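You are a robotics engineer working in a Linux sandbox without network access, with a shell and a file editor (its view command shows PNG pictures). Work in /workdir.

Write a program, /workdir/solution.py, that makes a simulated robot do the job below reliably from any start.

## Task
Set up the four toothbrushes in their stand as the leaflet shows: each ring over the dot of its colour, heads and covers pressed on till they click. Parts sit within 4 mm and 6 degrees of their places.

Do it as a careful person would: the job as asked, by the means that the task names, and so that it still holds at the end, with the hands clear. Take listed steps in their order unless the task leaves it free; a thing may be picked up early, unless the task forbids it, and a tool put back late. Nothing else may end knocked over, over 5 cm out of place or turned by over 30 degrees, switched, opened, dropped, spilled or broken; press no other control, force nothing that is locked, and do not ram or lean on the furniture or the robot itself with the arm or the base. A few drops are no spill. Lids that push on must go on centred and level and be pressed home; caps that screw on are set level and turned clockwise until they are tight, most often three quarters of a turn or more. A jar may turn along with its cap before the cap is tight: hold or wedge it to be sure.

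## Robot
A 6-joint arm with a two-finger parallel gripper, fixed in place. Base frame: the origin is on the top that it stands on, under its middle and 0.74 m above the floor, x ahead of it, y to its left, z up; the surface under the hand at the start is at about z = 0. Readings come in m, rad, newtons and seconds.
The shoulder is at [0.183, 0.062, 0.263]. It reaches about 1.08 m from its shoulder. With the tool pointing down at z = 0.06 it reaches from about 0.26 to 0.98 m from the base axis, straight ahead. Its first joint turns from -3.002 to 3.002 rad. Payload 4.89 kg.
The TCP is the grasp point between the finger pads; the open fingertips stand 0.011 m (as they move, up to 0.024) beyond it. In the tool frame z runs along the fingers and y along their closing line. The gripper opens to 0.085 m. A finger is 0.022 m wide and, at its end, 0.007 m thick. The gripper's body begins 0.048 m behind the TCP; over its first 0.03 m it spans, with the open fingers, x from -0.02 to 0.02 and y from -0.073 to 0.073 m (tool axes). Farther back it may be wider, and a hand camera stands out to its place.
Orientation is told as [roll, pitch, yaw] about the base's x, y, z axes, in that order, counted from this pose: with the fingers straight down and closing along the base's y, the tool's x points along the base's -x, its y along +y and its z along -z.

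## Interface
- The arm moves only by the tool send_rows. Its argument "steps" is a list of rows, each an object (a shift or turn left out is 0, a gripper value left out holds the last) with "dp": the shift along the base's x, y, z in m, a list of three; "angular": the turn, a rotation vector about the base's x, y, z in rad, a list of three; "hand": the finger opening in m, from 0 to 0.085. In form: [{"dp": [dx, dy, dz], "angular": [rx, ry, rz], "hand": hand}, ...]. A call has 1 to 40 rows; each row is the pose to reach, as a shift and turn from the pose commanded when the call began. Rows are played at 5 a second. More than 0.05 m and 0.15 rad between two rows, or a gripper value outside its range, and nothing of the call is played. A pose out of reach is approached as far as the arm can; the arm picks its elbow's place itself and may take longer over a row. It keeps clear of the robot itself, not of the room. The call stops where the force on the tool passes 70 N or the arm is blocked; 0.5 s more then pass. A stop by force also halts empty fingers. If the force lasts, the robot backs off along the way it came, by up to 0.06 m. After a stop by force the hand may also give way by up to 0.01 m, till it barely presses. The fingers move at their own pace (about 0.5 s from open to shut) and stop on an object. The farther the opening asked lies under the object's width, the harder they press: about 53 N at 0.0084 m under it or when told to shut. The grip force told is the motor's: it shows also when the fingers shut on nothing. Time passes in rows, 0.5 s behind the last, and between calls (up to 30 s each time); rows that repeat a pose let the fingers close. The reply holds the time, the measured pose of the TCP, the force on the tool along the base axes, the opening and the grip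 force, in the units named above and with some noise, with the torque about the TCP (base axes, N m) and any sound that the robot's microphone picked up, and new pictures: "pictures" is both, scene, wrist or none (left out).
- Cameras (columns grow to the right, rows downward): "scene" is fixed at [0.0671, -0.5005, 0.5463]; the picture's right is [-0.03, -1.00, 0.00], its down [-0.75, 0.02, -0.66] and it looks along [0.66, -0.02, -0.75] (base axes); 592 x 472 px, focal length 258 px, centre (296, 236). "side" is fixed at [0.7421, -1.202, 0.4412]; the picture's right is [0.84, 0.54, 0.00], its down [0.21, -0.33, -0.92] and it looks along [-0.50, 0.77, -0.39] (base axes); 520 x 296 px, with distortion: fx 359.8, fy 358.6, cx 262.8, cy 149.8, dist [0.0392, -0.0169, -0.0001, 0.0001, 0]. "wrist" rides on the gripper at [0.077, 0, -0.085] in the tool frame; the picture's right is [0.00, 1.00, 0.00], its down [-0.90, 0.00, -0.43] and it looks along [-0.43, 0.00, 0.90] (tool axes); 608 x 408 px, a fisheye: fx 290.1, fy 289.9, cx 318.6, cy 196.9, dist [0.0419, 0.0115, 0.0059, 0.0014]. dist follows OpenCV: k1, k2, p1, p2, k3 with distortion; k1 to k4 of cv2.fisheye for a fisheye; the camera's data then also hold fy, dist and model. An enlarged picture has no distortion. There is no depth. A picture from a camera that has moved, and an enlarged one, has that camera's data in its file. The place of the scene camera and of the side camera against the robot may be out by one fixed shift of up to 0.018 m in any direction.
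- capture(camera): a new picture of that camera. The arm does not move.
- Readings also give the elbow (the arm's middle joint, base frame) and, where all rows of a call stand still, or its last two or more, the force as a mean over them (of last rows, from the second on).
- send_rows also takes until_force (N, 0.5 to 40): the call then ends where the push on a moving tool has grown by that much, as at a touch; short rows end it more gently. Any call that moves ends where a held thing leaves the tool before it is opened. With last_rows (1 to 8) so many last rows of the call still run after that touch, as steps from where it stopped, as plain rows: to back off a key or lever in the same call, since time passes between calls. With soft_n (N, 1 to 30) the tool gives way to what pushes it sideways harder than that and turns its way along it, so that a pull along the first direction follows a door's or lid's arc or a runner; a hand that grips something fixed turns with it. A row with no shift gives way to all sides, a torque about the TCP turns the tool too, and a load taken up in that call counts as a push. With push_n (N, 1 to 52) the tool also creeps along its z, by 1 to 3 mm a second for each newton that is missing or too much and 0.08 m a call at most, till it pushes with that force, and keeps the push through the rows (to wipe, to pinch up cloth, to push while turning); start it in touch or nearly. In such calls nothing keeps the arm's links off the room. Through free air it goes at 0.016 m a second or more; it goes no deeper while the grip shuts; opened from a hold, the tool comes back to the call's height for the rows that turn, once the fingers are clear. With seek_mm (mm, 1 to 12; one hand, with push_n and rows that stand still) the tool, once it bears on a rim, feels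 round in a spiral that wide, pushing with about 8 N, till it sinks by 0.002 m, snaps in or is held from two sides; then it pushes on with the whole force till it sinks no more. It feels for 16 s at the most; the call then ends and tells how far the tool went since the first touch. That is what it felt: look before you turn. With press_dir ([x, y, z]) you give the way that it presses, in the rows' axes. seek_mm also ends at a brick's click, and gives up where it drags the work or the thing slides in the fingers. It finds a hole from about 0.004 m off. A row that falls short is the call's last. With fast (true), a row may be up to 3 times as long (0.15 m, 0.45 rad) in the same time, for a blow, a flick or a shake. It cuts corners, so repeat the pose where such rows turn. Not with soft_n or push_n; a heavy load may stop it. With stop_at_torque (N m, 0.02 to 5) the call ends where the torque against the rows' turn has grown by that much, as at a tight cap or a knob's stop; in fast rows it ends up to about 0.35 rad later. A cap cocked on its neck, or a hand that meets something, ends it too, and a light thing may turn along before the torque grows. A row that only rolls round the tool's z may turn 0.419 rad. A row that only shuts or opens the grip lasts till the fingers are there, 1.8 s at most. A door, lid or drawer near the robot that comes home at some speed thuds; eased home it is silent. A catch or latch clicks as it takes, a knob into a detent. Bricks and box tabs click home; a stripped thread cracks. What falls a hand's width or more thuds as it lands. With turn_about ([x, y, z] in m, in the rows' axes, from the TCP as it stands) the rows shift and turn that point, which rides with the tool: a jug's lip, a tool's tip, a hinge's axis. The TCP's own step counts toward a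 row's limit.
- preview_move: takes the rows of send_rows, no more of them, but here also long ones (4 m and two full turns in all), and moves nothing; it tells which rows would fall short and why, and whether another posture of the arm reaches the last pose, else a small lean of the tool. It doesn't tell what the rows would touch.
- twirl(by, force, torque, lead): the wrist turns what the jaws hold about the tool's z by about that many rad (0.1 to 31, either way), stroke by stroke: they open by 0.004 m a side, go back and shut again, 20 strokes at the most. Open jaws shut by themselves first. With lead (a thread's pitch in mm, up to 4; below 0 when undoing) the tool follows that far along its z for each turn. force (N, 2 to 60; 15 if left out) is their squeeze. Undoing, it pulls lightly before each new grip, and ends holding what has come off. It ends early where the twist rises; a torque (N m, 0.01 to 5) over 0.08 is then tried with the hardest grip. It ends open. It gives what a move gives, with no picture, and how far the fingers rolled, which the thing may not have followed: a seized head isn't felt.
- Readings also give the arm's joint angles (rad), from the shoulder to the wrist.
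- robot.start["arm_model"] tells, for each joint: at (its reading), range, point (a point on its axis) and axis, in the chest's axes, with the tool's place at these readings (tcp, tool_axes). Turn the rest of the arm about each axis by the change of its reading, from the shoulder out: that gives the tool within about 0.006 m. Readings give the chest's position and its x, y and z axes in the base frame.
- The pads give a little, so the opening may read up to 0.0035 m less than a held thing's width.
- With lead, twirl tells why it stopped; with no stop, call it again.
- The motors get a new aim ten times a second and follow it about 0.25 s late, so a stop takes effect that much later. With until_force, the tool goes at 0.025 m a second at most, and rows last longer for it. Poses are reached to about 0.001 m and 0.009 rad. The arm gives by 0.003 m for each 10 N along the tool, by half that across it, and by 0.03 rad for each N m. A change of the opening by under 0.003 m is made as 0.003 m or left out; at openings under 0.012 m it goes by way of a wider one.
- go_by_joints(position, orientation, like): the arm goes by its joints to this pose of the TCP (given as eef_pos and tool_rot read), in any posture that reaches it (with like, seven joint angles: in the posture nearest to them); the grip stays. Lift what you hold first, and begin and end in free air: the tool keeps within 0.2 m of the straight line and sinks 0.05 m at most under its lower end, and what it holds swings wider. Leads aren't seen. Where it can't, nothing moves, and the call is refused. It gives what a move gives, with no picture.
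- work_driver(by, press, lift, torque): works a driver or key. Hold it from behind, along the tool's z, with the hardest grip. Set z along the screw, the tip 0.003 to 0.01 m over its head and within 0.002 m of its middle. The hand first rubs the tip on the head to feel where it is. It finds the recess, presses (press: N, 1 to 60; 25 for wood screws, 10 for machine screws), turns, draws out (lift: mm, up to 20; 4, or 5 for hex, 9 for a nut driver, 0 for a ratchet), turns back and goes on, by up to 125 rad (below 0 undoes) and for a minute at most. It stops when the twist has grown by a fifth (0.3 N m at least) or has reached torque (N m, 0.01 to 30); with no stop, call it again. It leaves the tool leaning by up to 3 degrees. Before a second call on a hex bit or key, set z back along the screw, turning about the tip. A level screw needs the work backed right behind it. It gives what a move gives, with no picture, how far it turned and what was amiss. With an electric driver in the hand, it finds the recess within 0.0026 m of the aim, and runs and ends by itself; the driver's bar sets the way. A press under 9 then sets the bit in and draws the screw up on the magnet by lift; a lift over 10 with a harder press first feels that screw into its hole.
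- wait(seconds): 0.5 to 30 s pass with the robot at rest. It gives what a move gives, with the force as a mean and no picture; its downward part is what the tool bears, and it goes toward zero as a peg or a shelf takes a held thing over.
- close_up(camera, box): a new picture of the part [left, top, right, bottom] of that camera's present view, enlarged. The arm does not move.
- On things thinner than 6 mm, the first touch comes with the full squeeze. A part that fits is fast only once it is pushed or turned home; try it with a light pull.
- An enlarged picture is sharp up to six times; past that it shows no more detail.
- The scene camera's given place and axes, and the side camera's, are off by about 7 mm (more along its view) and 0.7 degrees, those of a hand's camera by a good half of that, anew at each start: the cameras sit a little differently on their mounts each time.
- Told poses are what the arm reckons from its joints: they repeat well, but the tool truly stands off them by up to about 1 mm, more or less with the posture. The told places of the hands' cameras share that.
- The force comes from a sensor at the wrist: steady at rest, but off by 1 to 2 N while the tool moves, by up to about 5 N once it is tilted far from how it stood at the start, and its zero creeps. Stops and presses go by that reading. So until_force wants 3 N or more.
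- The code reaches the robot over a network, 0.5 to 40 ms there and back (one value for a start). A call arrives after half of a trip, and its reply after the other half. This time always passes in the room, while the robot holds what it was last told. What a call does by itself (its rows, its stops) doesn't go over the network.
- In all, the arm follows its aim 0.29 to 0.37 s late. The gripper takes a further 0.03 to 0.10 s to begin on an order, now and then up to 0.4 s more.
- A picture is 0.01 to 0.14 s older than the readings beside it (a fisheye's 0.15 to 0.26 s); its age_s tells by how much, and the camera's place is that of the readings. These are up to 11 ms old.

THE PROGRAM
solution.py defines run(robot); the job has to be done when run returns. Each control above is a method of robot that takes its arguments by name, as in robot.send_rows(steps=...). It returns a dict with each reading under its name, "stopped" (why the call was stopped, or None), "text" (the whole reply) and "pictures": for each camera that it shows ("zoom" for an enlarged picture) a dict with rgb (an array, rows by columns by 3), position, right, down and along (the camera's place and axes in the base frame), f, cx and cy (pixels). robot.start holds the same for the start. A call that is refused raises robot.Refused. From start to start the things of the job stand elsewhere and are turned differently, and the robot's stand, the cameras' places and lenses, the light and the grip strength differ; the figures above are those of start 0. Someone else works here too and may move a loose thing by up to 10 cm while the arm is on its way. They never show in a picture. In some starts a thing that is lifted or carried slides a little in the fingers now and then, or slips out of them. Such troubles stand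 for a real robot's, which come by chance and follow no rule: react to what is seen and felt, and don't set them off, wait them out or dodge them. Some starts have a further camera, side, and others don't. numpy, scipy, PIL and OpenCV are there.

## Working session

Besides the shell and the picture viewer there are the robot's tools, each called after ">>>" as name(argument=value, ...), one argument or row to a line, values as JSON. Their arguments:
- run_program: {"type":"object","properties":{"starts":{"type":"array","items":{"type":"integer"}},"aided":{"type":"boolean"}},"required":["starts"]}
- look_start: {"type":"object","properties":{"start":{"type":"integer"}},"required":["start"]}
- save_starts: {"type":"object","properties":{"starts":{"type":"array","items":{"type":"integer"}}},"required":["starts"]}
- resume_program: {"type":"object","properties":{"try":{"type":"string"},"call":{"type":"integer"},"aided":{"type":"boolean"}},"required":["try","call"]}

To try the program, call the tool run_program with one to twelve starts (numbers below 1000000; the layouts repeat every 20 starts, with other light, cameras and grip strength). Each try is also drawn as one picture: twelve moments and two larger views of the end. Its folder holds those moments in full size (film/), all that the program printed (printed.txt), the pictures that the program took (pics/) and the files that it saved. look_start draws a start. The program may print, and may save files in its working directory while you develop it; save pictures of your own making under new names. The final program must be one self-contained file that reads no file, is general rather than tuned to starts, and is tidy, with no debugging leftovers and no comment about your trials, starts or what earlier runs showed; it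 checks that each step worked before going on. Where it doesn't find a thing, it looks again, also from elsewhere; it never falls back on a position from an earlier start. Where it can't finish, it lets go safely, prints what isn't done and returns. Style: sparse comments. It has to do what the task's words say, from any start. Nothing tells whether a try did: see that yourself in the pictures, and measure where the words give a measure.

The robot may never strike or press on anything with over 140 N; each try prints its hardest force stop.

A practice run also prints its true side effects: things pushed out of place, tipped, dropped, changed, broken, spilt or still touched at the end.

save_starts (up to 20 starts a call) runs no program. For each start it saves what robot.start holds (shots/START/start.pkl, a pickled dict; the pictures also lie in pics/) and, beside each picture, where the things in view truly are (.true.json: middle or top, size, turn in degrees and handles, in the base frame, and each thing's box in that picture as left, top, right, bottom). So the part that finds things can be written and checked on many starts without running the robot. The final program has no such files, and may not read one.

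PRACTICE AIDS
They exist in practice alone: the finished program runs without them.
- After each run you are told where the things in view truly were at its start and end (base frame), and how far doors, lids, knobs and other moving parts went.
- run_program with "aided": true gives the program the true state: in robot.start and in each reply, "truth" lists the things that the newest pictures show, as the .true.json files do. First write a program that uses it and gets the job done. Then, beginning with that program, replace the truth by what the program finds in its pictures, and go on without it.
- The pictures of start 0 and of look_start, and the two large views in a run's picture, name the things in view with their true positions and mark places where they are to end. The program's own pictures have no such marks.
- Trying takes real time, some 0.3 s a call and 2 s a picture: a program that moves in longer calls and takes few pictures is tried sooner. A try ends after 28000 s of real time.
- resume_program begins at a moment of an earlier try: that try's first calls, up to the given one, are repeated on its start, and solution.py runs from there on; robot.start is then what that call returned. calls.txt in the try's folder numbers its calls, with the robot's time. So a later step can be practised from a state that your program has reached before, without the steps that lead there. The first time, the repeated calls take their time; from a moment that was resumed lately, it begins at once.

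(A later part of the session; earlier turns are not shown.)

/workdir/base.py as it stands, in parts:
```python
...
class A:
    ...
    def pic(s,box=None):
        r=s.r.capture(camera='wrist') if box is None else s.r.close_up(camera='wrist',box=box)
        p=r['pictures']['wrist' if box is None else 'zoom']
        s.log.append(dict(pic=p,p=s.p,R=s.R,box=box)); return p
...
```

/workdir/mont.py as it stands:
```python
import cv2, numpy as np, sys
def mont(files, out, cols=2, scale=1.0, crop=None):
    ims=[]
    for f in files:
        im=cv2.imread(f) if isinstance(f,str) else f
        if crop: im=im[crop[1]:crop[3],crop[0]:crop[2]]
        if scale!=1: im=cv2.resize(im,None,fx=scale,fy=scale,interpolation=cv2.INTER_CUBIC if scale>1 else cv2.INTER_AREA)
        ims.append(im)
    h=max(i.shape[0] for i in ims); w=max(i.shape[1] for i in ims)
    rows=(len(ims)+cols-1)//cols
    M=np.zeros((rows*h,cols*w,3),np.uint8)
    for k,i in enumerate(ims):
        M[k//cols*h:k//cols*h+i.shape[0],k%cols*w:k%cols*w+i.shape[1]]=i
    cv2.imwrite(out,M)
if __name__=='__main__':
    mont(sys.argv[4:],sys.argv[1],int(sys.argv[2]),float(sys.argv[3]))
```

>>> run_program(
  starts=[0],
)

```text
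start 0: the program ran to its end; ended at 50 s after 53 calls; force stops 0; side effects: none; picture: runs/004_start0/film.png
truly, at the start (base frame, m): toothbrush stand middle [0.351, -0.481, 0.018], turned -157.0 degrees; toothbrush handle middle [0.247, -0.88, 0.078], turned 90.0 degrees; blue marker ring middle [0.409, -0.815, 0.004], turned 111.0 degrees; toothbrush handle middle [0.247, -0.82, 0.078], turned 90.0 degrees; pink marker ring middle [0.323, -0.88, 0.008], turned 90.0 degrees; toothbrush handle middle [0.247, -0.76, 0.078], turned 90.0 degrees; green marker ring middle [0.323, -0.7, 0.008], turned 90.0 degrees; toothbrush handle middle [0.247, -0.7, 0.078], turned 90.0 degrees; orange marker ring middle [0.348, -0.815, 0.008], turned -17.0 degrees; sonic brush head middle [0.324, -0.3, 0.037], turned 90.0 degrees; travel cover middle [0.247, -0.3, 0.047], turned 90.0 degrees; sonic brush head middle [0.324, -0.24, 0.037], turned 90.0 degrees; travel cover middle [0.247, -0.24, 0.047], turned 90.0 degrees; sonic brush head middle [0.324, -0.18, 0.037], turned 90.0 degrees; travel cover middle [0.247, -0.18, 0.047], turned 90.0 degrees; sonic brush head middle [0.324, -0.12, 0.037], turned 90.0 degrees
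truly, at the end (base frame, m): toothbrush stand middle [0.351, -0.481, 0.018], turned -157.0 degrees; toothbrush handle middle [0.247, -0.88, 0.078], turned 90.0 degrees; blue marker ring middle [0.409, -0.815, 0.004], turned 111.0 degrees; toothbrush handle middle [0.247, -0.82, 0.078], turned 90.0 degrees; pink marker ring middle [0.323, -0.88, 0.008], turned 90.0 degrees; toothbrush handle middle [0.247, -0.76, 0.078], turned 90.0 degrees; green marker ring middle [0.323, -0.7, 0.008], turned 90.0 degrees; toothbrush handle middle [0.247, -0.7, 0.078], turned 90.0 degrees; orange marker ring middle [0.348, -0.815, 0.008], turned -17.0 degrees; sonic brush head middle [0.324, -0.3, 0.037], turned 90.0 degrees; travel cover middle [0.247, -0.3, 0.047], turned 90.0 degrees; sonic brush head middle [0.324, -0.24, 0.037], turned 90.0 degrees; travel cover middle [0.247, -0.24, 0.047], turned 90.0 degrees; sonic brush head middle [0.324, -0.18, 0.037], turned 90.0 degrees; travel cover middle [0.247, -0.18, 0.047], turned 90.0 degrees; sonic brush head middle [0.324, -0.12, 0.037], turned 90.0 degrees
 t 2.2 p [0.3105, -0.4983, 0.2035] rot [-0.004, -0.002, 0.398] F [0.2, 0.3, -0.5] T [-0.04, 0.03, 0.0] w 0.0853 0.1 stop None 
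 t 4.7 p [0.3467, -0.4899, 0.2087] rot [0.003, 0.202, 1.202] F [-0.4, 0.0, 0.0] T [-0.03, -0.05, 0.0] w 0.0853 0.1 stop None 
 t 7.3 p [0.2667, -0.5175, 0.1829] rot [0.002, -0.299, 0.402] F [1.1, -0.7, 0.0] T [0.1, 0.16, 0.06] w 0.0853 0.0 stop None 
 t 11.0 p [0.3391, -0.4521, 0.1764] rot [-0.002, 0.002, -1.17] F [-0.2, 0.3, 0.1] T [-0.06, -0.05, -0.01] w 0.0853 0.1 stop None 
 t 12.8 p [0.3634, -0.5112, 0.1763] rot [-0.002, 0.447, -1.169] F [0.6, -0.6, -0.1] T [0.1, 0.07, -0.01] w 0.0853 0.0 stop None 
 t 15.1 p [0.323, -0.4155, 0.1609] rot [0.005, -0.3, -1.169] F [-0.6, -0.1, -0.2] T [-0.02, -0.09, 0.03] w 0.0853 0.0 stop None 
 t 18.7 p [0.3924, -0.4634, 0.2035] rot [0.0, 0.002, -2.746] F [-0.5, 0.3, -0.2] T [-0.07, -0.07, -0.02] w 0.0853 0.1 stop None 
 t 20.6 p [0.3201, -0.4937, 0.2061] rot [0.002, 0.45, -2.737] F [1.5, 0.6, 0.4] T [-0.07, 0.26, 0.01] w 0.0853 0.1 stop None 
 t 22.9 p [0.4361, -0.445, 0.183] rot [0.002, -0.298, -2.742] F [-1.6, 0.2, -0.1] T [-0.05, -0.25, 0.01] w 0.0853 0.1 stop None 
 t 25.9 p [0.3614, -0.492, 0.2273] rot [-0.004, 0.197, 2.384] F [0.0, 0.3, -0.5] T [-0.08, 0.0, 0.0] w 0.0853 0.2 stop None 
 t 31.8 p [0.3166, -0.6999, 0.1976] rot [-0.002, -0.695, -3.133] F [-1.9, -0.6, 1.5] T [0.08, -0.37, -0.09] w 0.0853 0.1 stop None 
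 t 37.3 p [0.2903, -0.7001, 0.1233] rot [-0.003, 0.445, 3.14] F [1.1, 0.2, -0.2] T [-0.04, 0.15, 0.02] w 0.0853 0.0 stop None 
 t 43.9 p [0.3896, -0.2997, 0.1341] rot [0.0, -0.454, -3.14] F [-1.1, -0.5, 0.9] T [0.05, -0.21, -0.04] w 0.0853 0.2 stop None 
 t 49.6 p [0.3664, -0.3499, 0.134] rot [0.0, -0.449, 2.285] F [-0.1, -0.6, 0.7] T [0.05, -0.04, -0.06] w 0.0853 0.1 stop None
```

```bash
cd /workdir; cat > vis.py <<'E'
import numpy as np, cv2, pickle
from scipy.spatial.transform import Rotation as Rot
from scipy.optimize import least_squares
class View:
    def __init__(s,pic,he=np.zeros(6)):
        s.pic=pic; s.rgb=pic['rgb']
        M=np.array([pic['right'],pic['down'],pic['along']],float)
        U,_,Vt=np.linalg.svd(M); s.M0=U@Vt; s.C0=np.array(pic['position'],float)
        s.fish=pic.get('model')=='fisheye'
        s.f=np.array([pic['f'],pic.get('fy',pic['f'])]); s.c=np.array([pic['cx'],pic['cy']]); s.set(he)
    def set(s,he):
        s.M=Rot.from_rotvec(he[:3]).as_matrix()@s.M0; s.C=s.C0+s.M0.T@he[3:6]; return s
    def proj(s,P):
        Q=(np.asarray(P)-s.C)@s.M.T
        if s.fish:
            r=np.maximum(np.hypot(Q[...,0],Q[...,1]),1e-12); t=np.arctan2(r,Q[...,2]); k=s.pic['dist']; t2=t*t
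            g=t*(1+t2*(k[0]+t2*(k[1]+t2*(k[2]+t2*k[3]))))/r
        else: g=1/np.maximum(Q[...,2],1e-6)
        return Q[...,:2]*g[...,None]*s.f+s.c-OFF
    def sample(s,P):
        uv=s.proj(P).astype(np.float32)
        return cv2.remap(s.rgb,uv[...,0],uv[...,1],cv2.INTER_CUBIC)
OFF=0.5
def grid(c,ex,ey,hx,hy,res):
    a=np.arange(-hx,hx+res/2,res); b=np.arange(-hy,hy+res/2,res)
    return np.array(c)+a[None,:,None]*np.array(ex)+b[:,None,None]*np.array(ey)
E
cat > cal.py <<'E'
from vis import *
import vis,sys
L=pickle.load(open('runs/004_start0/log.pkl','rb'))[:20]
def dots(x):
    c,s=np.cos(x[3]),np.sin(x[3])
    return np.array([[x[0]+c*a-s*b,x[1]+s*a+c*b,x[2]] for a in np.array([-1.5,-.5,.5,1.5])*x[4] for b in (-x[5],x[5])])
def blob(v,P):
    G=grid(P,[1,0,0],[0,1,0],0.011,0.011,0.0002); im=v.sample(G).astype(float)
    uv=v.proj(G)
    if uv.min()<0 or uv[...,0].max()>v.rgb.shape[1] or uv[...,1].max()>v.rgb.shape[0]: return
    return G,im
def find(v,P,rad):
    G=grid(P,[1,0,0],[0,1,0],rad,rad,0.00015); im=v.sample(G).astype(float)
    uv=v.proj(G)
    if uv.min()<0 or uv[...,0].max()>v.rgb.shape[1] or uv[...,1].max()>v.rgb.shape[0]: return
    r=np.linalg.norm(G-P,axis=2)
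    fg=np.median(im[r<0.0025],0); bg=np.median(im[(r>0.0058)&(r<0.007)],0)
    w=((im-bg)@(fg-bg))/((fg-bg)@(fg-bg))
    w=np.clip((w-0.25)*2,0,1)*(r<0.0062)
    Q=(G*w[...,None]).sum((0,1))/w.sum()
    return Q,np.sqrt(w.sum()/np.pi)*0.00015
for OFF in (0,0.5):
  vis.OFF=OFF
  for name,sub in (('fish',L[0::2]),('zoom',L[1::2]),('both',L)):
    V=[View(l['pic']) for l in sub]
    he=np.zeros(6); x=np.array([0.351,-0.481,0.036,np.radians(-157),0.06,0.031])
    for it in range(5):
        obs=[]
        for i,v in enumerate(V):
            v.set(he)
            for j,P in enumerate(dots(x)):
                o=find(v,P,0.007)
                if o is None: continue
                for k in range(3):
                    o2=find(v,o[0],0.007)
                    if o2 is None: break
                    o=o2
                if 0.003<o[1]<0.0055: obs.append((i,j,v.proj(o[0]),o[1]))
        def res(z):
            D=dots(z[6:]); [v.set(z[:6]) for v in V]
            return np.concatenate([(V[i].proj(D[j])-uv)/V[i].f*np.linalg.norm(D[j]-V[i].C)*1000 for i,j,uv,_ in obs])
        r=least_squares(res,np.r_[he,x],loss='soft_l1',f_scale=0.3,x_scale=1e-3); he=r.x[:6]; x=r.x[6:]
    e=res(r.x).reshape(-1,2)
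    np.set_printoptions(precision=3,suppress=True,linewidth=200)
    print(OFF,name,len(obs),'he',np.degrees(he[:3]),he[3:]*1000,'x',x*[1000,1000,1000,57.296,1000,1000],'rms',np.sqrt((e**2).mean()),'rad',np.median([o[3] for o in obs]))
    if name=='zoom':
        I=np.array([o[0] for o in obs])
        print([ (np.round(e[I==i].mean(0),2).tolist(),round(e[I==i].std(0).mean(),2)) for i in range(len(V))])
E
python3 cal.py; P=runs/004_start0/pics; python3 mont.py v/a.png 3 1 $(ls $P/*zoom.png | tail -8)
```

```text
0 fish 80 he [ 0.02  -0.795 -0.74 ] [-1.563  2.864  1.737] x [ 351.297 -479.996   36.63  -157.754   58.828   30.911] rms 0.21037042102102638 rad 0.004509386647956215
0 zoom 80 he [-0.063 -0.757 -0.636] [-1.828  2.781  0.918] x [ 351.287 -480.019   36.522 -157.626   59.04    31.023] rms 0.19335598103014837 rad 0.0045321981941019215
[([0.02, -0.11], np.float64(0.09)), ([-0.21, 0.13], np.float64(0.05)), ([-0.03, -0.22], np.float64(0.1)), ([-0.13, 0.26], np.float64(0.06)), ([0.14, -0.34], np.float64(0.04)), ([0.19, 0.15], np.float64(0.12)), ([-0.04, -0.02], np.float64(0.07)), ([-0.19, 0.16], np.float64(0.05)), ([0.01, -0.07], np.float64(0.16)), ([0.26, -0.04], np.float64(0.07))]
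0 both 160 he [-0.039 -0.769 -0.666] [-1.659  2.859  2.85 ] x [ 351.295 -480.021   36.533 -157.673   58.607   30.803] rms 0.3064230464115012 rad 0.004499535100913058
0.5 fish 80 he [-0.069 -0.699 -0.745] [-1.579  2.809  1.667] x [ 351.295 -479.996   36.629 -157.759   58.846   30.92 ] rms 0.2106527119762237 rad 0.004510705016632629
0.5 zoom 80 he [-0.099 -0.713 -0.643] [-1.843  2.73   0.791] x [ 351.284 -480.018   36.526 -157.632   59.07    31.038] rms 0.1946549612122766 rad 0.0045340052657574445
[([0.02, -0.11], np.float64(0.09)), ([-0.21, 0.13], np.float64(0.05)), ([-0.03, -0.23], np.float64(0.1)), ([-0.12, 0.26], np.float64(0.06)), ([0.15, -0.34], np.float64(0.04)), ([0.2, 0.15], np.float64(0.12)), ([-0.05, -0.02], np.float64(0.07)), ([-0.2, 0.16], np.float64(0.05)), ([0.01, -0.07], np.float64(0.16)), ([0.27, -0.04], np.float64(0.07))]
0.5 both 160 he [-0.089 -0.705 -0.686] [-1.704  2.779  1.432] x [ 351.29  -480.011   36.564 -157.69    58.917   30.96 ] rms 0.2261252891091186 rad 0.004523146621162488
```

View /workdir/v/a.png

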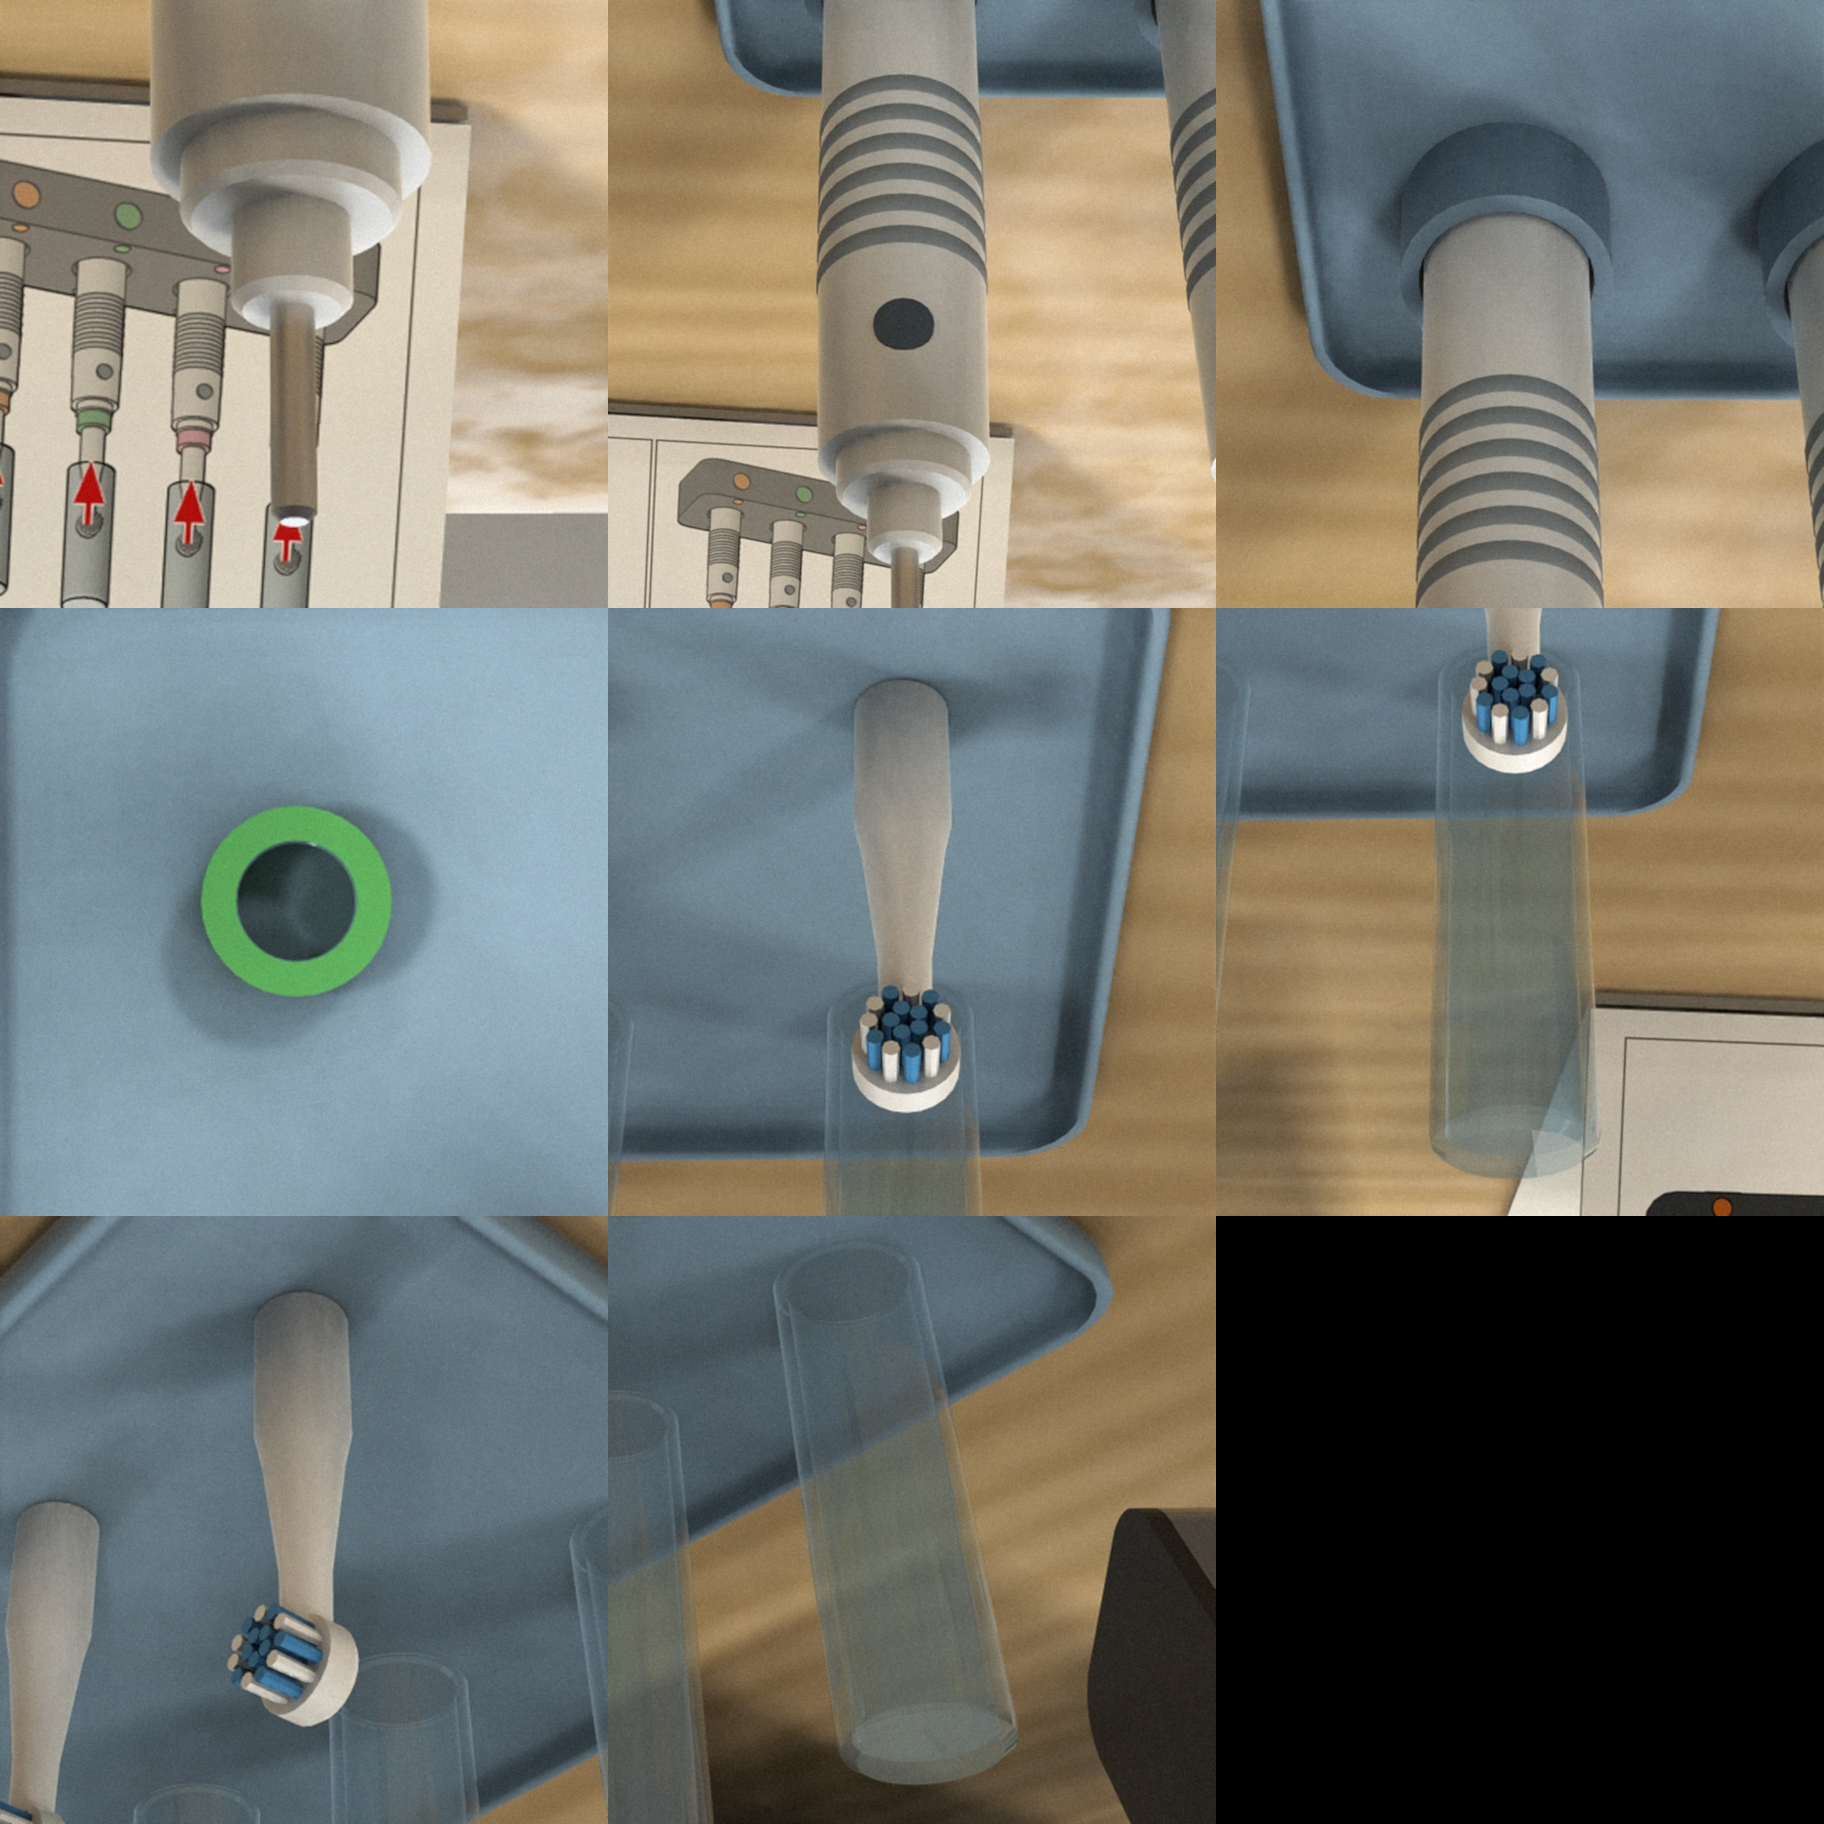

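```bash
cd /workdir; python3 - <<'E'
import json,glob,collections
S=collections.defaultdict(set)
for f in glob.glob('shots/*/pics/*.true.json'):
    for x in json.load(open(f))['things']: S[x['name']].add((tuple(x['size']),tuple(x['foot_top_z']),x['tilt'],tuple(sorted(x))))
for k,v in S.items(): print(k,[a[:3] for a in v])
E
cat > prof.py <<'E'
from vis import *
from mont import mont
L=pickle.load(open('runs/004_start0/log.pkl','rb'))[20:]
he=np.r_[np.radians([-0.099,-0.713,-0.643]),np.array([-1.843,2.73,0.79])/1000]
Z=[View(l['pic'],he) for l in L if l['box']]
def ray(v,uv):
    d=np.r_[(np.array(uv)+0.5-v.c)/v.f,1]@v.M; return d/np.linalg.norm(d)
def circ(v,x0,ul,ur):
    # circle with left/right extremes at the given pixels, centre on plane x=x0
    P=[v.C+ray(v,u)*(x0-v.C[0])/ray(v,u)[0] for u in (ul,ur)]
    return np.round((P[0]+P[1])/2*1000,2), round(np.linalg.norm(P[0]-P[1])*1000,2)
def near(v,x0,r,u):
    d=ray(v,u); return np.round((v.C+d*(x0+r-v.C[0])/d[0])*1000,2)
x0=0.2473
v=Z[0]
for n,a,b in [('body top',(151,158),(431,158)),('sh top',(182,204),(403,204)),('sh cham',(192,216),(393,216)),('neck',(231,299),(354,299)),('neck top',(243,310),(343,310)),('shaft',(271,512),(318,512)),('tip',(278,521),(310,521))]: print(n,circ(v,x0,a,b))
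v=Z[1]
print('button',near(v,x0,0.0135,(296,297)),near(v,x0,0.0135,(296,350)),circ(v,x0+0.0135,(265,324),(327,324)))
print('stripes',[near(v,x0,0.0135,(293,y))[2] for y in (75,86,103,115,133,145,163,176,194,207,226,240)])
print('body',circ(v,x0,(214,10),(368,10)),circ(v,x0,(211,230),(379,230)),circ(v,x0,(210,400),(381,400)))
v=Z[2]
print('cup',circ(v,x0,(185,275),(397,275)),near(v,x0,0.018,(290,122)),near(v,x0,0.018,(290,195)),circ(v,x0,(206,300),(374,300)))
v=Z[3]
for a,b in [((201,293),(392,293)),((236,293),(357,293))]:
    P=[v.C+ray(v,u)*(0.0133-v.C[2])/ray(v,u)[2] for u in (a,b)]; print('ring',(P[0]+P[1])/2,np.linalg.norm(P[0]-P[1]))
v=Z[4]; x0=0.3243
for a,b in [((246,108),(339,108)),((246,220),(344,220)),((258,300),(333,300)),((269,360),(325,360)),((245,452),(352,452))]: print('head',circ(v,x0,a,b))
v=Z[5]; x0=0.2473
for a,b in [((222,75),(366,75)),((213,530),(386,530))]: print('cover',circ(v,x0,a,b))
E
python3 prof.py
```

```text
toothbrush stand [((0.25, 0.076, 0.036), (0.0, 0.036), 0)]
toothbrush handle [((0.027, 0.027, 0.147), (0.004, 0.151), 0), ((0.027, 0.027, 0.147), (0.004, 0.151), 0)]
blue marker ring [((0.019, 0.018, 0.009), (0.004, 0.013), 0), ((0.019, 0.018, 0.009), (0.0, 0.009), 0), ((0.019, 0.018, 0.009), (0.0, 0.009), 0), ((0.019, 0.018, 0.009), (0.004, 0.013), 0)]
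pink marker ring [((0.019, 0.018, 0.009), (0.004, 0.013), 0), ((0.019, 0.018, 0.009), (0.004, 0.013), 0)]
green marker ring [((0.019, 0.018, 0.009), (0.004, 0.013), 0), ((0.019, 0.018, 0.009), (0.004, 0.013), 0)]
orange marker ring [((0.019, 0.018, 0.009), (0.004, 0.013), 0), ((0.019, 0.018, 0.009), (0.0, 0.009), 0), ((0.019, 0.018, 0.009), (0.0, 0.009), 0), ((0.019, 0.018, 0.009), (0.004, 0.013), 0)]
sonic brush head [((0.013, 0.015, 0.066), (0.004, 0.07), 0), ((0.013, 0.015, 0.066), (0.004, 0.07), 0)]
travel cover [((0.026, 0.026, 0.086), (0.004, 0.091), 0), ((0.026, 0.026, 0.086), (0.004, 0.091), 0)]
body top (array([ 247.3 , -699.69,  116.14]), np.float64(25.36))
sh top (array([ 247.3 , -699.77,  120.83]), np.float64(19.83))
sh cham (array([ 247.3 , -699.76,  122.04]), np.float64(17.99))
neck (array([ 247.3 , -699.66,  130.25]), np.float64(10.82))
neck top (array([ 247.3 , -699.69,  131.31]), np.float64(8.78))
shaft (array([ 247.3 , -699.6 ,  150.08]), np.float64(3.96))
tip (array([ 247.3 , -699.55,  150.88]), np.float64(2.69))
button [ 260.8  -699.8    96.85] [ 260.8 -699.7  105.9] (array([ 260.8 , -699.75,  101.5 ]), np.float64(8.88))
stripes [np.float64(54.77), np.float64(57.03), np.float64(60.48), np.float64(62.89), np.float64(66.46), np.float64(68.82), np.float64(72.3), np.float64(74.79), np.float64(78.2), np.float64(80.63), np.float64(84.15), np.float64(86.7)]
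body (array([ 247.3 , -699.79,   26.97]), np.float64(26.88)) (array([ 247.3 , -699.99,   74.38]), np.float64(26.92)) (array([ 247.3 , -699.72,  106.  ]), np.float64(25.77))
cup (array([ 247.3, -700. ,   20.9]), np.float64(33.99)) [ 265.3  -699.87    8.41] [ 265.3  -699.72   24.06] (array([ 247.3 , -699.78,   26.3 ]), np.float64(26.69))
ring [ 0.32280874 -0.6998297   0.0133    ] 0.018351087603865324
ring [ 0.32280877 -0.69982743  0.0133    ] 0.011625556926961716
head (array([ 324.3 , -299.48,    6.58]), np.float64(12.83))
head (array([ 324.3 , -299.57,   27.22]), np.float64(12.79))
head (array([ 324.3 , -299.47,   40.65]), np.float64(9.43))
head (array([ 324.3 , -299.53,   50.08]), np.float64(6.85))
head (array([ 324.3 , -299.53,   63.6 ]), np.float64(12.56))
cover (array([ 247.3 , -299.5 ,    3.36]), np.float64(25.83))
cover (array([ 247.3 , -299.34,   86.04]), np.float64(25.71))
```

```bash
cd /workdir; cat > base.py <<'E'
import numpy as np, pickle
from scipy.spatial.transform import Rotation as Rot
R0=np.diag([-1.,1.,-1.])
def rz(a): return Rot.from_rotvec([0,0,a]).as_matrix()
class A:
    def __init__(s,robot):
        s.r=robot; s.upd(robot.start); s.log=[]; s.pc=s.p.copy(); s.Rc=s.R.copy(); s.yaw=0.
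    def upd(s,r):
        s.last=r; s.p=np.array(r['eef_pos']); s.R=Rot.from_euler('xyz',r['tool_rot']).as_matrix()@R0
        return r
    def go(s,p,yaw=None,hand=None,v=0.04,w=0.13,hold=1,**kw):
        yaw=s.yaw if yaw is None else yaw
        d=np.array(p)-s.pc; dy=yaw-s.yaw
        e=Rot.from_matrix(rz(s.yaw)@R0@s.Rc.T).as_rotvec()
        n=int(max(1,np.ceil(np.linalg.norm(d)/v),np.ceil(abs(dy)/w)))
        rows=[dict(dp=list(d*k/n),angular=list((Rot.from_rotvec([0,0,dy*k/n])*Rot.from_rotvec(e)).as_rotvec())) for k in list(range(1,n+1))+[n]*hold]
        if hand is not None:
            for r in rows: r['hand']=hand
        r=s.upd(s.r.send_rows(steps=rows,**kw)); s.yaw=yaw
        s.pc=np.array(p,float); s.Rc=rz(yaw)@R0
        if r['stopped']: s.pc=s.p.copy()
        return r
    def hand(s,h,n=3):
        return s.upd(s.r.send_rows(steps=[dict(hand=h)]*n))
    def pic(s,box=None):
        r=s.r.capture(camera='wrist') if box is None else s.r.close_up(camera='wrist',box=box)
        p=r['pictures']['wrist' if box is None else 'zoom']
        s.log.append(dict(pic=p,p=s.p,R=s.R,box=box)); return p
    def save(s): pickle.dump(s.log,open('log.pkl','wb'))
    def show(s,t=''):
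        r=s.last; known={'stopped','text','time_s','eef_pos','tool_rot','contact_force','ft_torque','gripper_width','grasp_force','joint angles','elbow',"joints allow a turn about the tool's z of",'chest position','chest axes','truth','pictures'}
        print(t,'t',r['time_s'],'z',r['eef_pos'][2],'e',np.round((s.p-s.pc)*1000,1),np.round(Rot.from_matrix(s.R@s.Rc.T).as_rotvec()*1000).astype(int),'F',r['contact_force'],'w',r['gripper_width'],r['grasp_force'],r['stopped'] or '',{k:v for k,v in r.items() if k not in known} or '')
    def look(s,P,half):
        Pc=np.array([[0,1,0],[-0.9014,0,-0.4331],[-0.4331,0,0.9014]])@(s.R.T@(np.array(P)-s.p)-np.array([0.077,0,-0.085]))
        th=np.arctan2(np.hypot(Pc[0],Pc[1]),Pc[2]); td=th*(1+0.0419*th**2+0.0115*th**4)
        k=290*td/max(1e-9,np.hypot(Pc[0],Pc[1])); u=318.6+k*Pc[0]; v=196.9+k*Pc[1]
        return s.pic([int(max(0,u-half)),int(max(0,v-half)),int(min(608,u+half)),int(min(408,v+half))])
E
cat base.py - > solution.py <<'E'
def run(robot):
    a=A(robot); D=np.radians
    sy=D(-157.65); S=np.array([0.3513,-0.4800]); hole=lambda k:S+(k-1.5)*0.059*np.array([np.cos(sy),np.sin(sy)])
    y0=D(-180); y1=y0+sy-D(90)+2*np.pi
    a.go([0.3,-0.6,0.3],-1.5); a.show()
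    H=[0.2472,-0.6998]
    a.go([*H,0.2],y0,hand=0.038); a.show()
    a.upd(robot.wait(seconds=1)); a.show('wait')
    for i in range(3): a.go([H[0]+0.0002*(i+1),H[1],0.2]); a.show('small')
    a.go([*H,0.2]); a.show()
    a.go([*H,0.118],v=0.02); a.show(); a.pic()
    a.hand(0.02); a.show('grip'); a.pic(); a.pic([238,150,398,350])
    a.go([*H,0.2],v=0.02); a.show('lift'); a.pic([238,150,398,350])
    a.go([*H,0.28]);
    a.go([*hole(1),0.28],y1); a.show()
    a.go([*hole(1),0.16]); a.show(); a.pic([238,100,398,350])
    a.go([*hole(1),0.11],v=0.005,until_force=6); a.show('down')
    a.upd(robot.wait(seconds=1)); a.show('wait')
    a.go(a.pc); a.show('stay')
    a.hand(0.038); a.show('open'); a.pc=a.p.copy()
    a.go([*hole(1),0.2],v=0.02); a.show(); a.look([*hole(1),0.14],34); a.pic()
    print([t for t in a.last['truth'] if 'handle' in t['name']])
    a.save()
E
```

```text
(no output)
```

>>> run_program(
  starts=[0],
  aided=true,
)

```text
start 0: the program ran to its end; ended at 32 s after 25 calls; force stops 0; side effects: none; picture: runs/005_start0/film.png
truly, at the start (base frame, m): toothbrush stand middle [0.351, -0.481, 0.018], turned -157.0 degrees; toothbrush handle middle [0.247, -0.88, 0.078], turned 90.0 degrees; blue marker ring middle [0.409, -0.815, 0.004], turned 111.0 degrees; toothbrush handle middle [0.247, -0.82, 0.078], turned 90.0 degrees; pink marker ring middle [0.323, -0.88, 0.008], turned 90.0 degrees; toothbrush handle middle [0.247, -0.76, 0.078], turned 90.0 degrees; green marker ring middle [0.323, -0.7, 0.008], turned 90.0 degrees; toothbrush handle middle [0.247, -0.7, 0.078], turned 90.0 degrees; orange marker ring middle [0.348, -0.815, 0.008], turned -17.0 degrees; sonic brush head middle [0.324, -0.3, 0.037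], turned 90.0 degrees; travel cover middle [0.247, -0.3, 0.047], turned 90.0 degrees; sonic brush head middle [0.324, -0.24, 0.037], turned 90.0 degrees; travel cover middle [0.247, -0.24, 0.047], turned 90.0 degrees; sonic brush head middle [0.324, -0.18, 0.037], turned 90.0 degrees; travel cover middle [0.247, -0.18, 0.047], turned 90.0 degrees; sonic brush head middle [0.324, -0.12, 0.037], turned 90.0 degrees
truly, at the end (base frame, m): toothbrush stand middle [0.351, -0.481, 0.018], turned -157.0 degrees; toothbrush handle middle [0.247, -0.88, 0.078], turned 90.0 degrees; blue marker ring middle [0.409, -0.815, 0.004], turned 111.0 degrees; toothbrush handle middle [0.247, -0.82, 0.078], turned 90.0 degrees; pink marker ring middle [0.323, -0.88, 0.008], turned 90.0 degrees; toothbrush handle middle [0.247, -0.76, 0.078], turned 90.0 degrees; green marker ring middle [0.323, -0.7, 0.008], turned 90.0 degrees; toothbrush handle middle [0.378, -0.47, 0.082], turned -158.0 degrees; orange marker ring middle [0.348, -0.815, 0.008], turned -17.0 degrees; sonic brush head middle [0.324, -0.3, 0.037], turned 90.0 degrees; travel cover middle [0.247, -0.3, 0.047], turned 90.0 degrees; sonic brush head middle [0.324, -0.24, 0.037], turned 90.0 degrees; travel cover middle [0.247, -0.24, 0.047], turned 90.0 degrees; sonic brush head middle [0.324, -0.18, 0.037], turned 90.0 degrees; travel cover middle [0.247, -0.18, 0.047], turned 90.0 degrees; sonic brush head middle [0.324, -0.12, 0.037], turned 90.0 degrees
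 t 3.2 z 0.2998 e [ 0.  -0.6 -0.2] [ 2  2 -1] F [0.1, 0.3, 0.5] w 0.0853 0.1  
 t 6.7 z 0.2003 e [ 0.4 -0.2  0.3] [-2  0  0] F [0.2, 0.1, -0.1] w 0.0385 0.0  
wait t 8.2 z 0.2003 e [ 0.5 -0.1  0.3] [-2  0  2] F [0.5, 0.2, -0.3] w 0.0385 0.1  {'mean force': [0.41, 0.13, -0.09]}
small t 9.2 z 0.2003 e [ 0.3 -0.1  0.3] [-2  0  2] F [0.4, 0.1, -0.1] w 0.0385 0.1  
small t 10.2 z 0.2003 e [ 0.1 -0.1  0.3] [-2  0  2] F [0.3, 0.4, -0.4] w 0.0385 0.0  
small t 11.2 z 0.2003 e [-0.1 -0.1  0.3] [-2  0  2] F [0.3, 0.3, 0.1] w 0.0385 0.0  
 t 12.2 z 0.2003 e [ 0.5 -0.1  0.3] [-2  0  2] F [0.3, 0.3, 0.0] w 0.0385 0.0  
 t 14.0 z 0.1186 e [ 0.4 -0.4  0.6] [-2  0  2] F [0.2, -0.1, 0.2] w 0.0385 0.2  
grip t 15.4 z 0.1189 e [ 0.4 -0.5  0.9] [-2  0  2] F [0.3, 0.8, 0.1] w 0.0267 31.6  {'mean force': [0.18, 0.25, 0.36]}
lift t 17.3 z 0.2008 e [0.4 0.  0.8] [-2  0  2] F [0.1, 0.0, -0.9] w 0.0267 31.0  
 t 22.7 z 0.2802 e [-0.2 -0.1  0.2] [2 4 1] F [-0.2, 0.5, -1.3] w 0.0267 31.0  
 t 24.3 z 0.1598 e [-0.1 -0.3 -0.2] [ 2  5 -1] F [-0.2, 0.0, -0.9] w 0.0267 31.1  
down t 26.8 z 0.1225 e [0. 0. 0.] [ 1  3 -1] F [0.2, 0.2, 1.3] w 0.0267 31.0 stopped in row 10: the force on the tool changed by as much as was asked; the commanded pose now lies on the row's line, as far along as the tool got {'stopped in row 10': "the force on the tool changed by as much as was asked; the commanded pose now lies on the row's line, as far along as the tool got"}
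wait t 28.3 z 0.1225 e [0.1 0.  0. ] [ 0  4 -1] F [0.2, -0.2, 0.8] w 0.0267 31.5  {'mean force': [0.1, -0.02, 0.96]}
stay t 29.3 z 0.1225 e [0.1 0.  0. ] [ 0  4 -1] F [0.2, 0.0, 0.7] w 0.0267 31.5  {'mean force': [0.11, 0.02, 0.82]}
open t 30.8 z 0.1225 e [0.1 0.  0. ] [ 0  4 -1] F [0.4, 0.2, 0.4] w 0.0385 0.1  {'mean force': [0.05, 0.16, 0.7]}
 t 32.4 z 0.2002 e [-0.7  0.1  0.2] [ 0  4 -1] F [0.4, 0.3, -0.6] w 0.0385 0.0  
[{'name': 'toothbrush handle', 'centre': [0.247, -0.88, 0.078], 'size': [0.027, 0.027, 0.147], 'yaw': 90.0, 'tilt': 0, 'foot_top_z': [0.004, 0.151]}, {'name': 'toothbrush handle', 'centre': [0.247, -0.82, 0.078], 'size': [0.027, 0.027, 0.147], 'yaw': 90.0, 'tilt': 0, 'foot_top_z': [0.004, 0.151]}, {'name': 'toothbrush handle', 'centre': [0.247, -0.76, 0.078], 'size': [0.027, 0.027, 0.147], 'yaw': 90.0, 'tilt': 0, 'foot_top_z': [0.004, 0.151]}, {'name': 'toothbrush handle', 'centre': [0.378, -0.47, 0.082], 'size': [0.027, 0.027, 0.147], 'yaw': -158.0, 'tilt': 0, 'foot_top_z': [0.008, 0.155]}]
```

```bash
cd /workdir; P=runs/005_start0/pics; python3 mont.py v/a.png 4 0.75 $(ls $P/*.png | tail -7)
cat base.py - > solution.py <<'E'
def run(robot):
    a=A(robot); D=np.radians
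    sy=D(-157.65); S=np.array([0.3513,-0.4800]); hole=lambda k:S+(k-1.5)*0.059*np.array([np.cos(sy),np.sin(sy)])
    y0=D(-180); y1=y0+sy-D(90)+2*np.pi
    def fine(p,n=4):
        for i in range(n):
            e=np.array(p)-a.p
            if np.abs(e[:2]).max()<0.00025: break
            a.go(a.pc+e*[1,1,0])
        a.show('fine %d %s'%(i,np.round((np.array(p)-a.p)*1000,1)))
    def tr(n): print([(t['centre'],t['yaw'],t['tilt'],t['foot_top_z']) for t in a.last['truth'] if n in t['name'] and abs(t['centre'][1]+0.47)<0.03])
    a.go([0.3,-0.6,0.3],-1.5)
    H=[0.2472,-0.6998]
    a.go([*H,0.2],y0,hand=0.038)
    a.go([*H,0.118],v=0.02); a.hand(0.02); a.go([*H,0.2],v=0.02); a.go([*H,0.28]);
    a.go([*hole(1),0.28],y1); a.go([*hole(1),0.16])
    a.go([*hole(1),0.11],v=0.005,until_force=6); a.hand(0.038)
    a.go([*hole(1),0.22],v=0.02)
    G=[0.3228,-0.6998]
    a.go([*G,0.22],y0,hand=0.03); a.go([*G,0.06]); fine([*G,0.06]); a.pic([238,150,398,350])
    a.go([*a.pc[:2],0.0],v=0.005,until_force=4); a.show('floor')
    a.go(a.pc+[0,0,0.002]); a.hand(0.015); a.show('grip'); a.pic([268,190,368,290])
    a.go([*G,0.22]); a.show(); a.pic([268,190,368,290])
    a.go([*hole(1),0.22],y1); a.go([*hole(1),0.185]); fine([*hole(1),0.185]); a.pic([268,190,368,290])
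    a.go([*a.pc[:2],0.14],v=0.005,until_force=5); a.show('ring'); a.pic([268,190,368,290])
    a.hand(0.03); a.go([*hole(1),0.26],v=0.03); a.look([*hole(1),0.14],34); tr('ring')
    K=[0.3243,-0.2995]
    a.go([*K,0.26],y0,hand=0.026); a.go([*K,0.11]); fine([*K,0.11]); a.pic([238,150,398,350])
    a.go([*a.pc[:2],0.038],v=0.01,until_force=4); a.show('head'); a.pic([238,170,398,370])
    a.hand(0.0); a.show('grip'); a.pic([238,170,398,370]); a.pic()
    a.go([*K,0.1],v=0.02); a.pic([238,170,398,370]); a.go([*K,0.24])
    a.go([*hole(1),0.24],y1); a.go([*hole(1),0.196]); fine([*hole(1),0.196]); a.pic([268,190,368,290])
    a.go([*a.pc[:2],0.16],v=0.004,until_force=5); a.show('head on'); a.pic([238,170,398,370])
    for i in range(12):
        a.go(a.pc-[0,0,0.001]); a.show('press')
        if a.last['contact_force'][2]>35: break
    print(a.last['text'])
    a.pic([238,170,398,370])
    a.go(a.p); a.show()
    a.hand(0.026); a.go([*hole(1),0.26],v=0.03); a.look([*hole(1),0.16],44); tr('head')
    K=[0.2473,-0.2995]; y0=D(-90); y1=y1+D(90)
    a.go([*K,0.26],y0,hand=0.04); a.go([*K,0.13]); fine([*K,0.13]); a.pic([238,150,398,350])
    a.go([*a.pc[:2],0.075],v=0.01,until_force=4); a.show('cover')
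    a.hand(0.018); a.show('grip'); a.pic([238,150,398,350])
    a.go([*K,0.14],v=0.02); a.pic([238,150,398,350]); a.go([*K,0.3])
    a.go([*hole(1),0.3],y1); a.go([*hole(1),0.28]); fine([*hole(1),0.28]); a.pic([238,150,398,350])
    a.go([*a.pc[:2],0.17],v=0.005,until_force=5); a.show('cover on'); a.pic([238,150,398,350])
    for i in range(12):
        a.go(a.pc-[0,0,0.001]); a.show('press')
        if a.last['contact_force'][2]>35: break
    a.go(a.p); a.show()
    a.hand(0.04); a.go([*hole(1),0.27],v=0.03); a.look([*hole(1),0.16],54); tr('')
    a.save()
E
```

```text
(no output)
```

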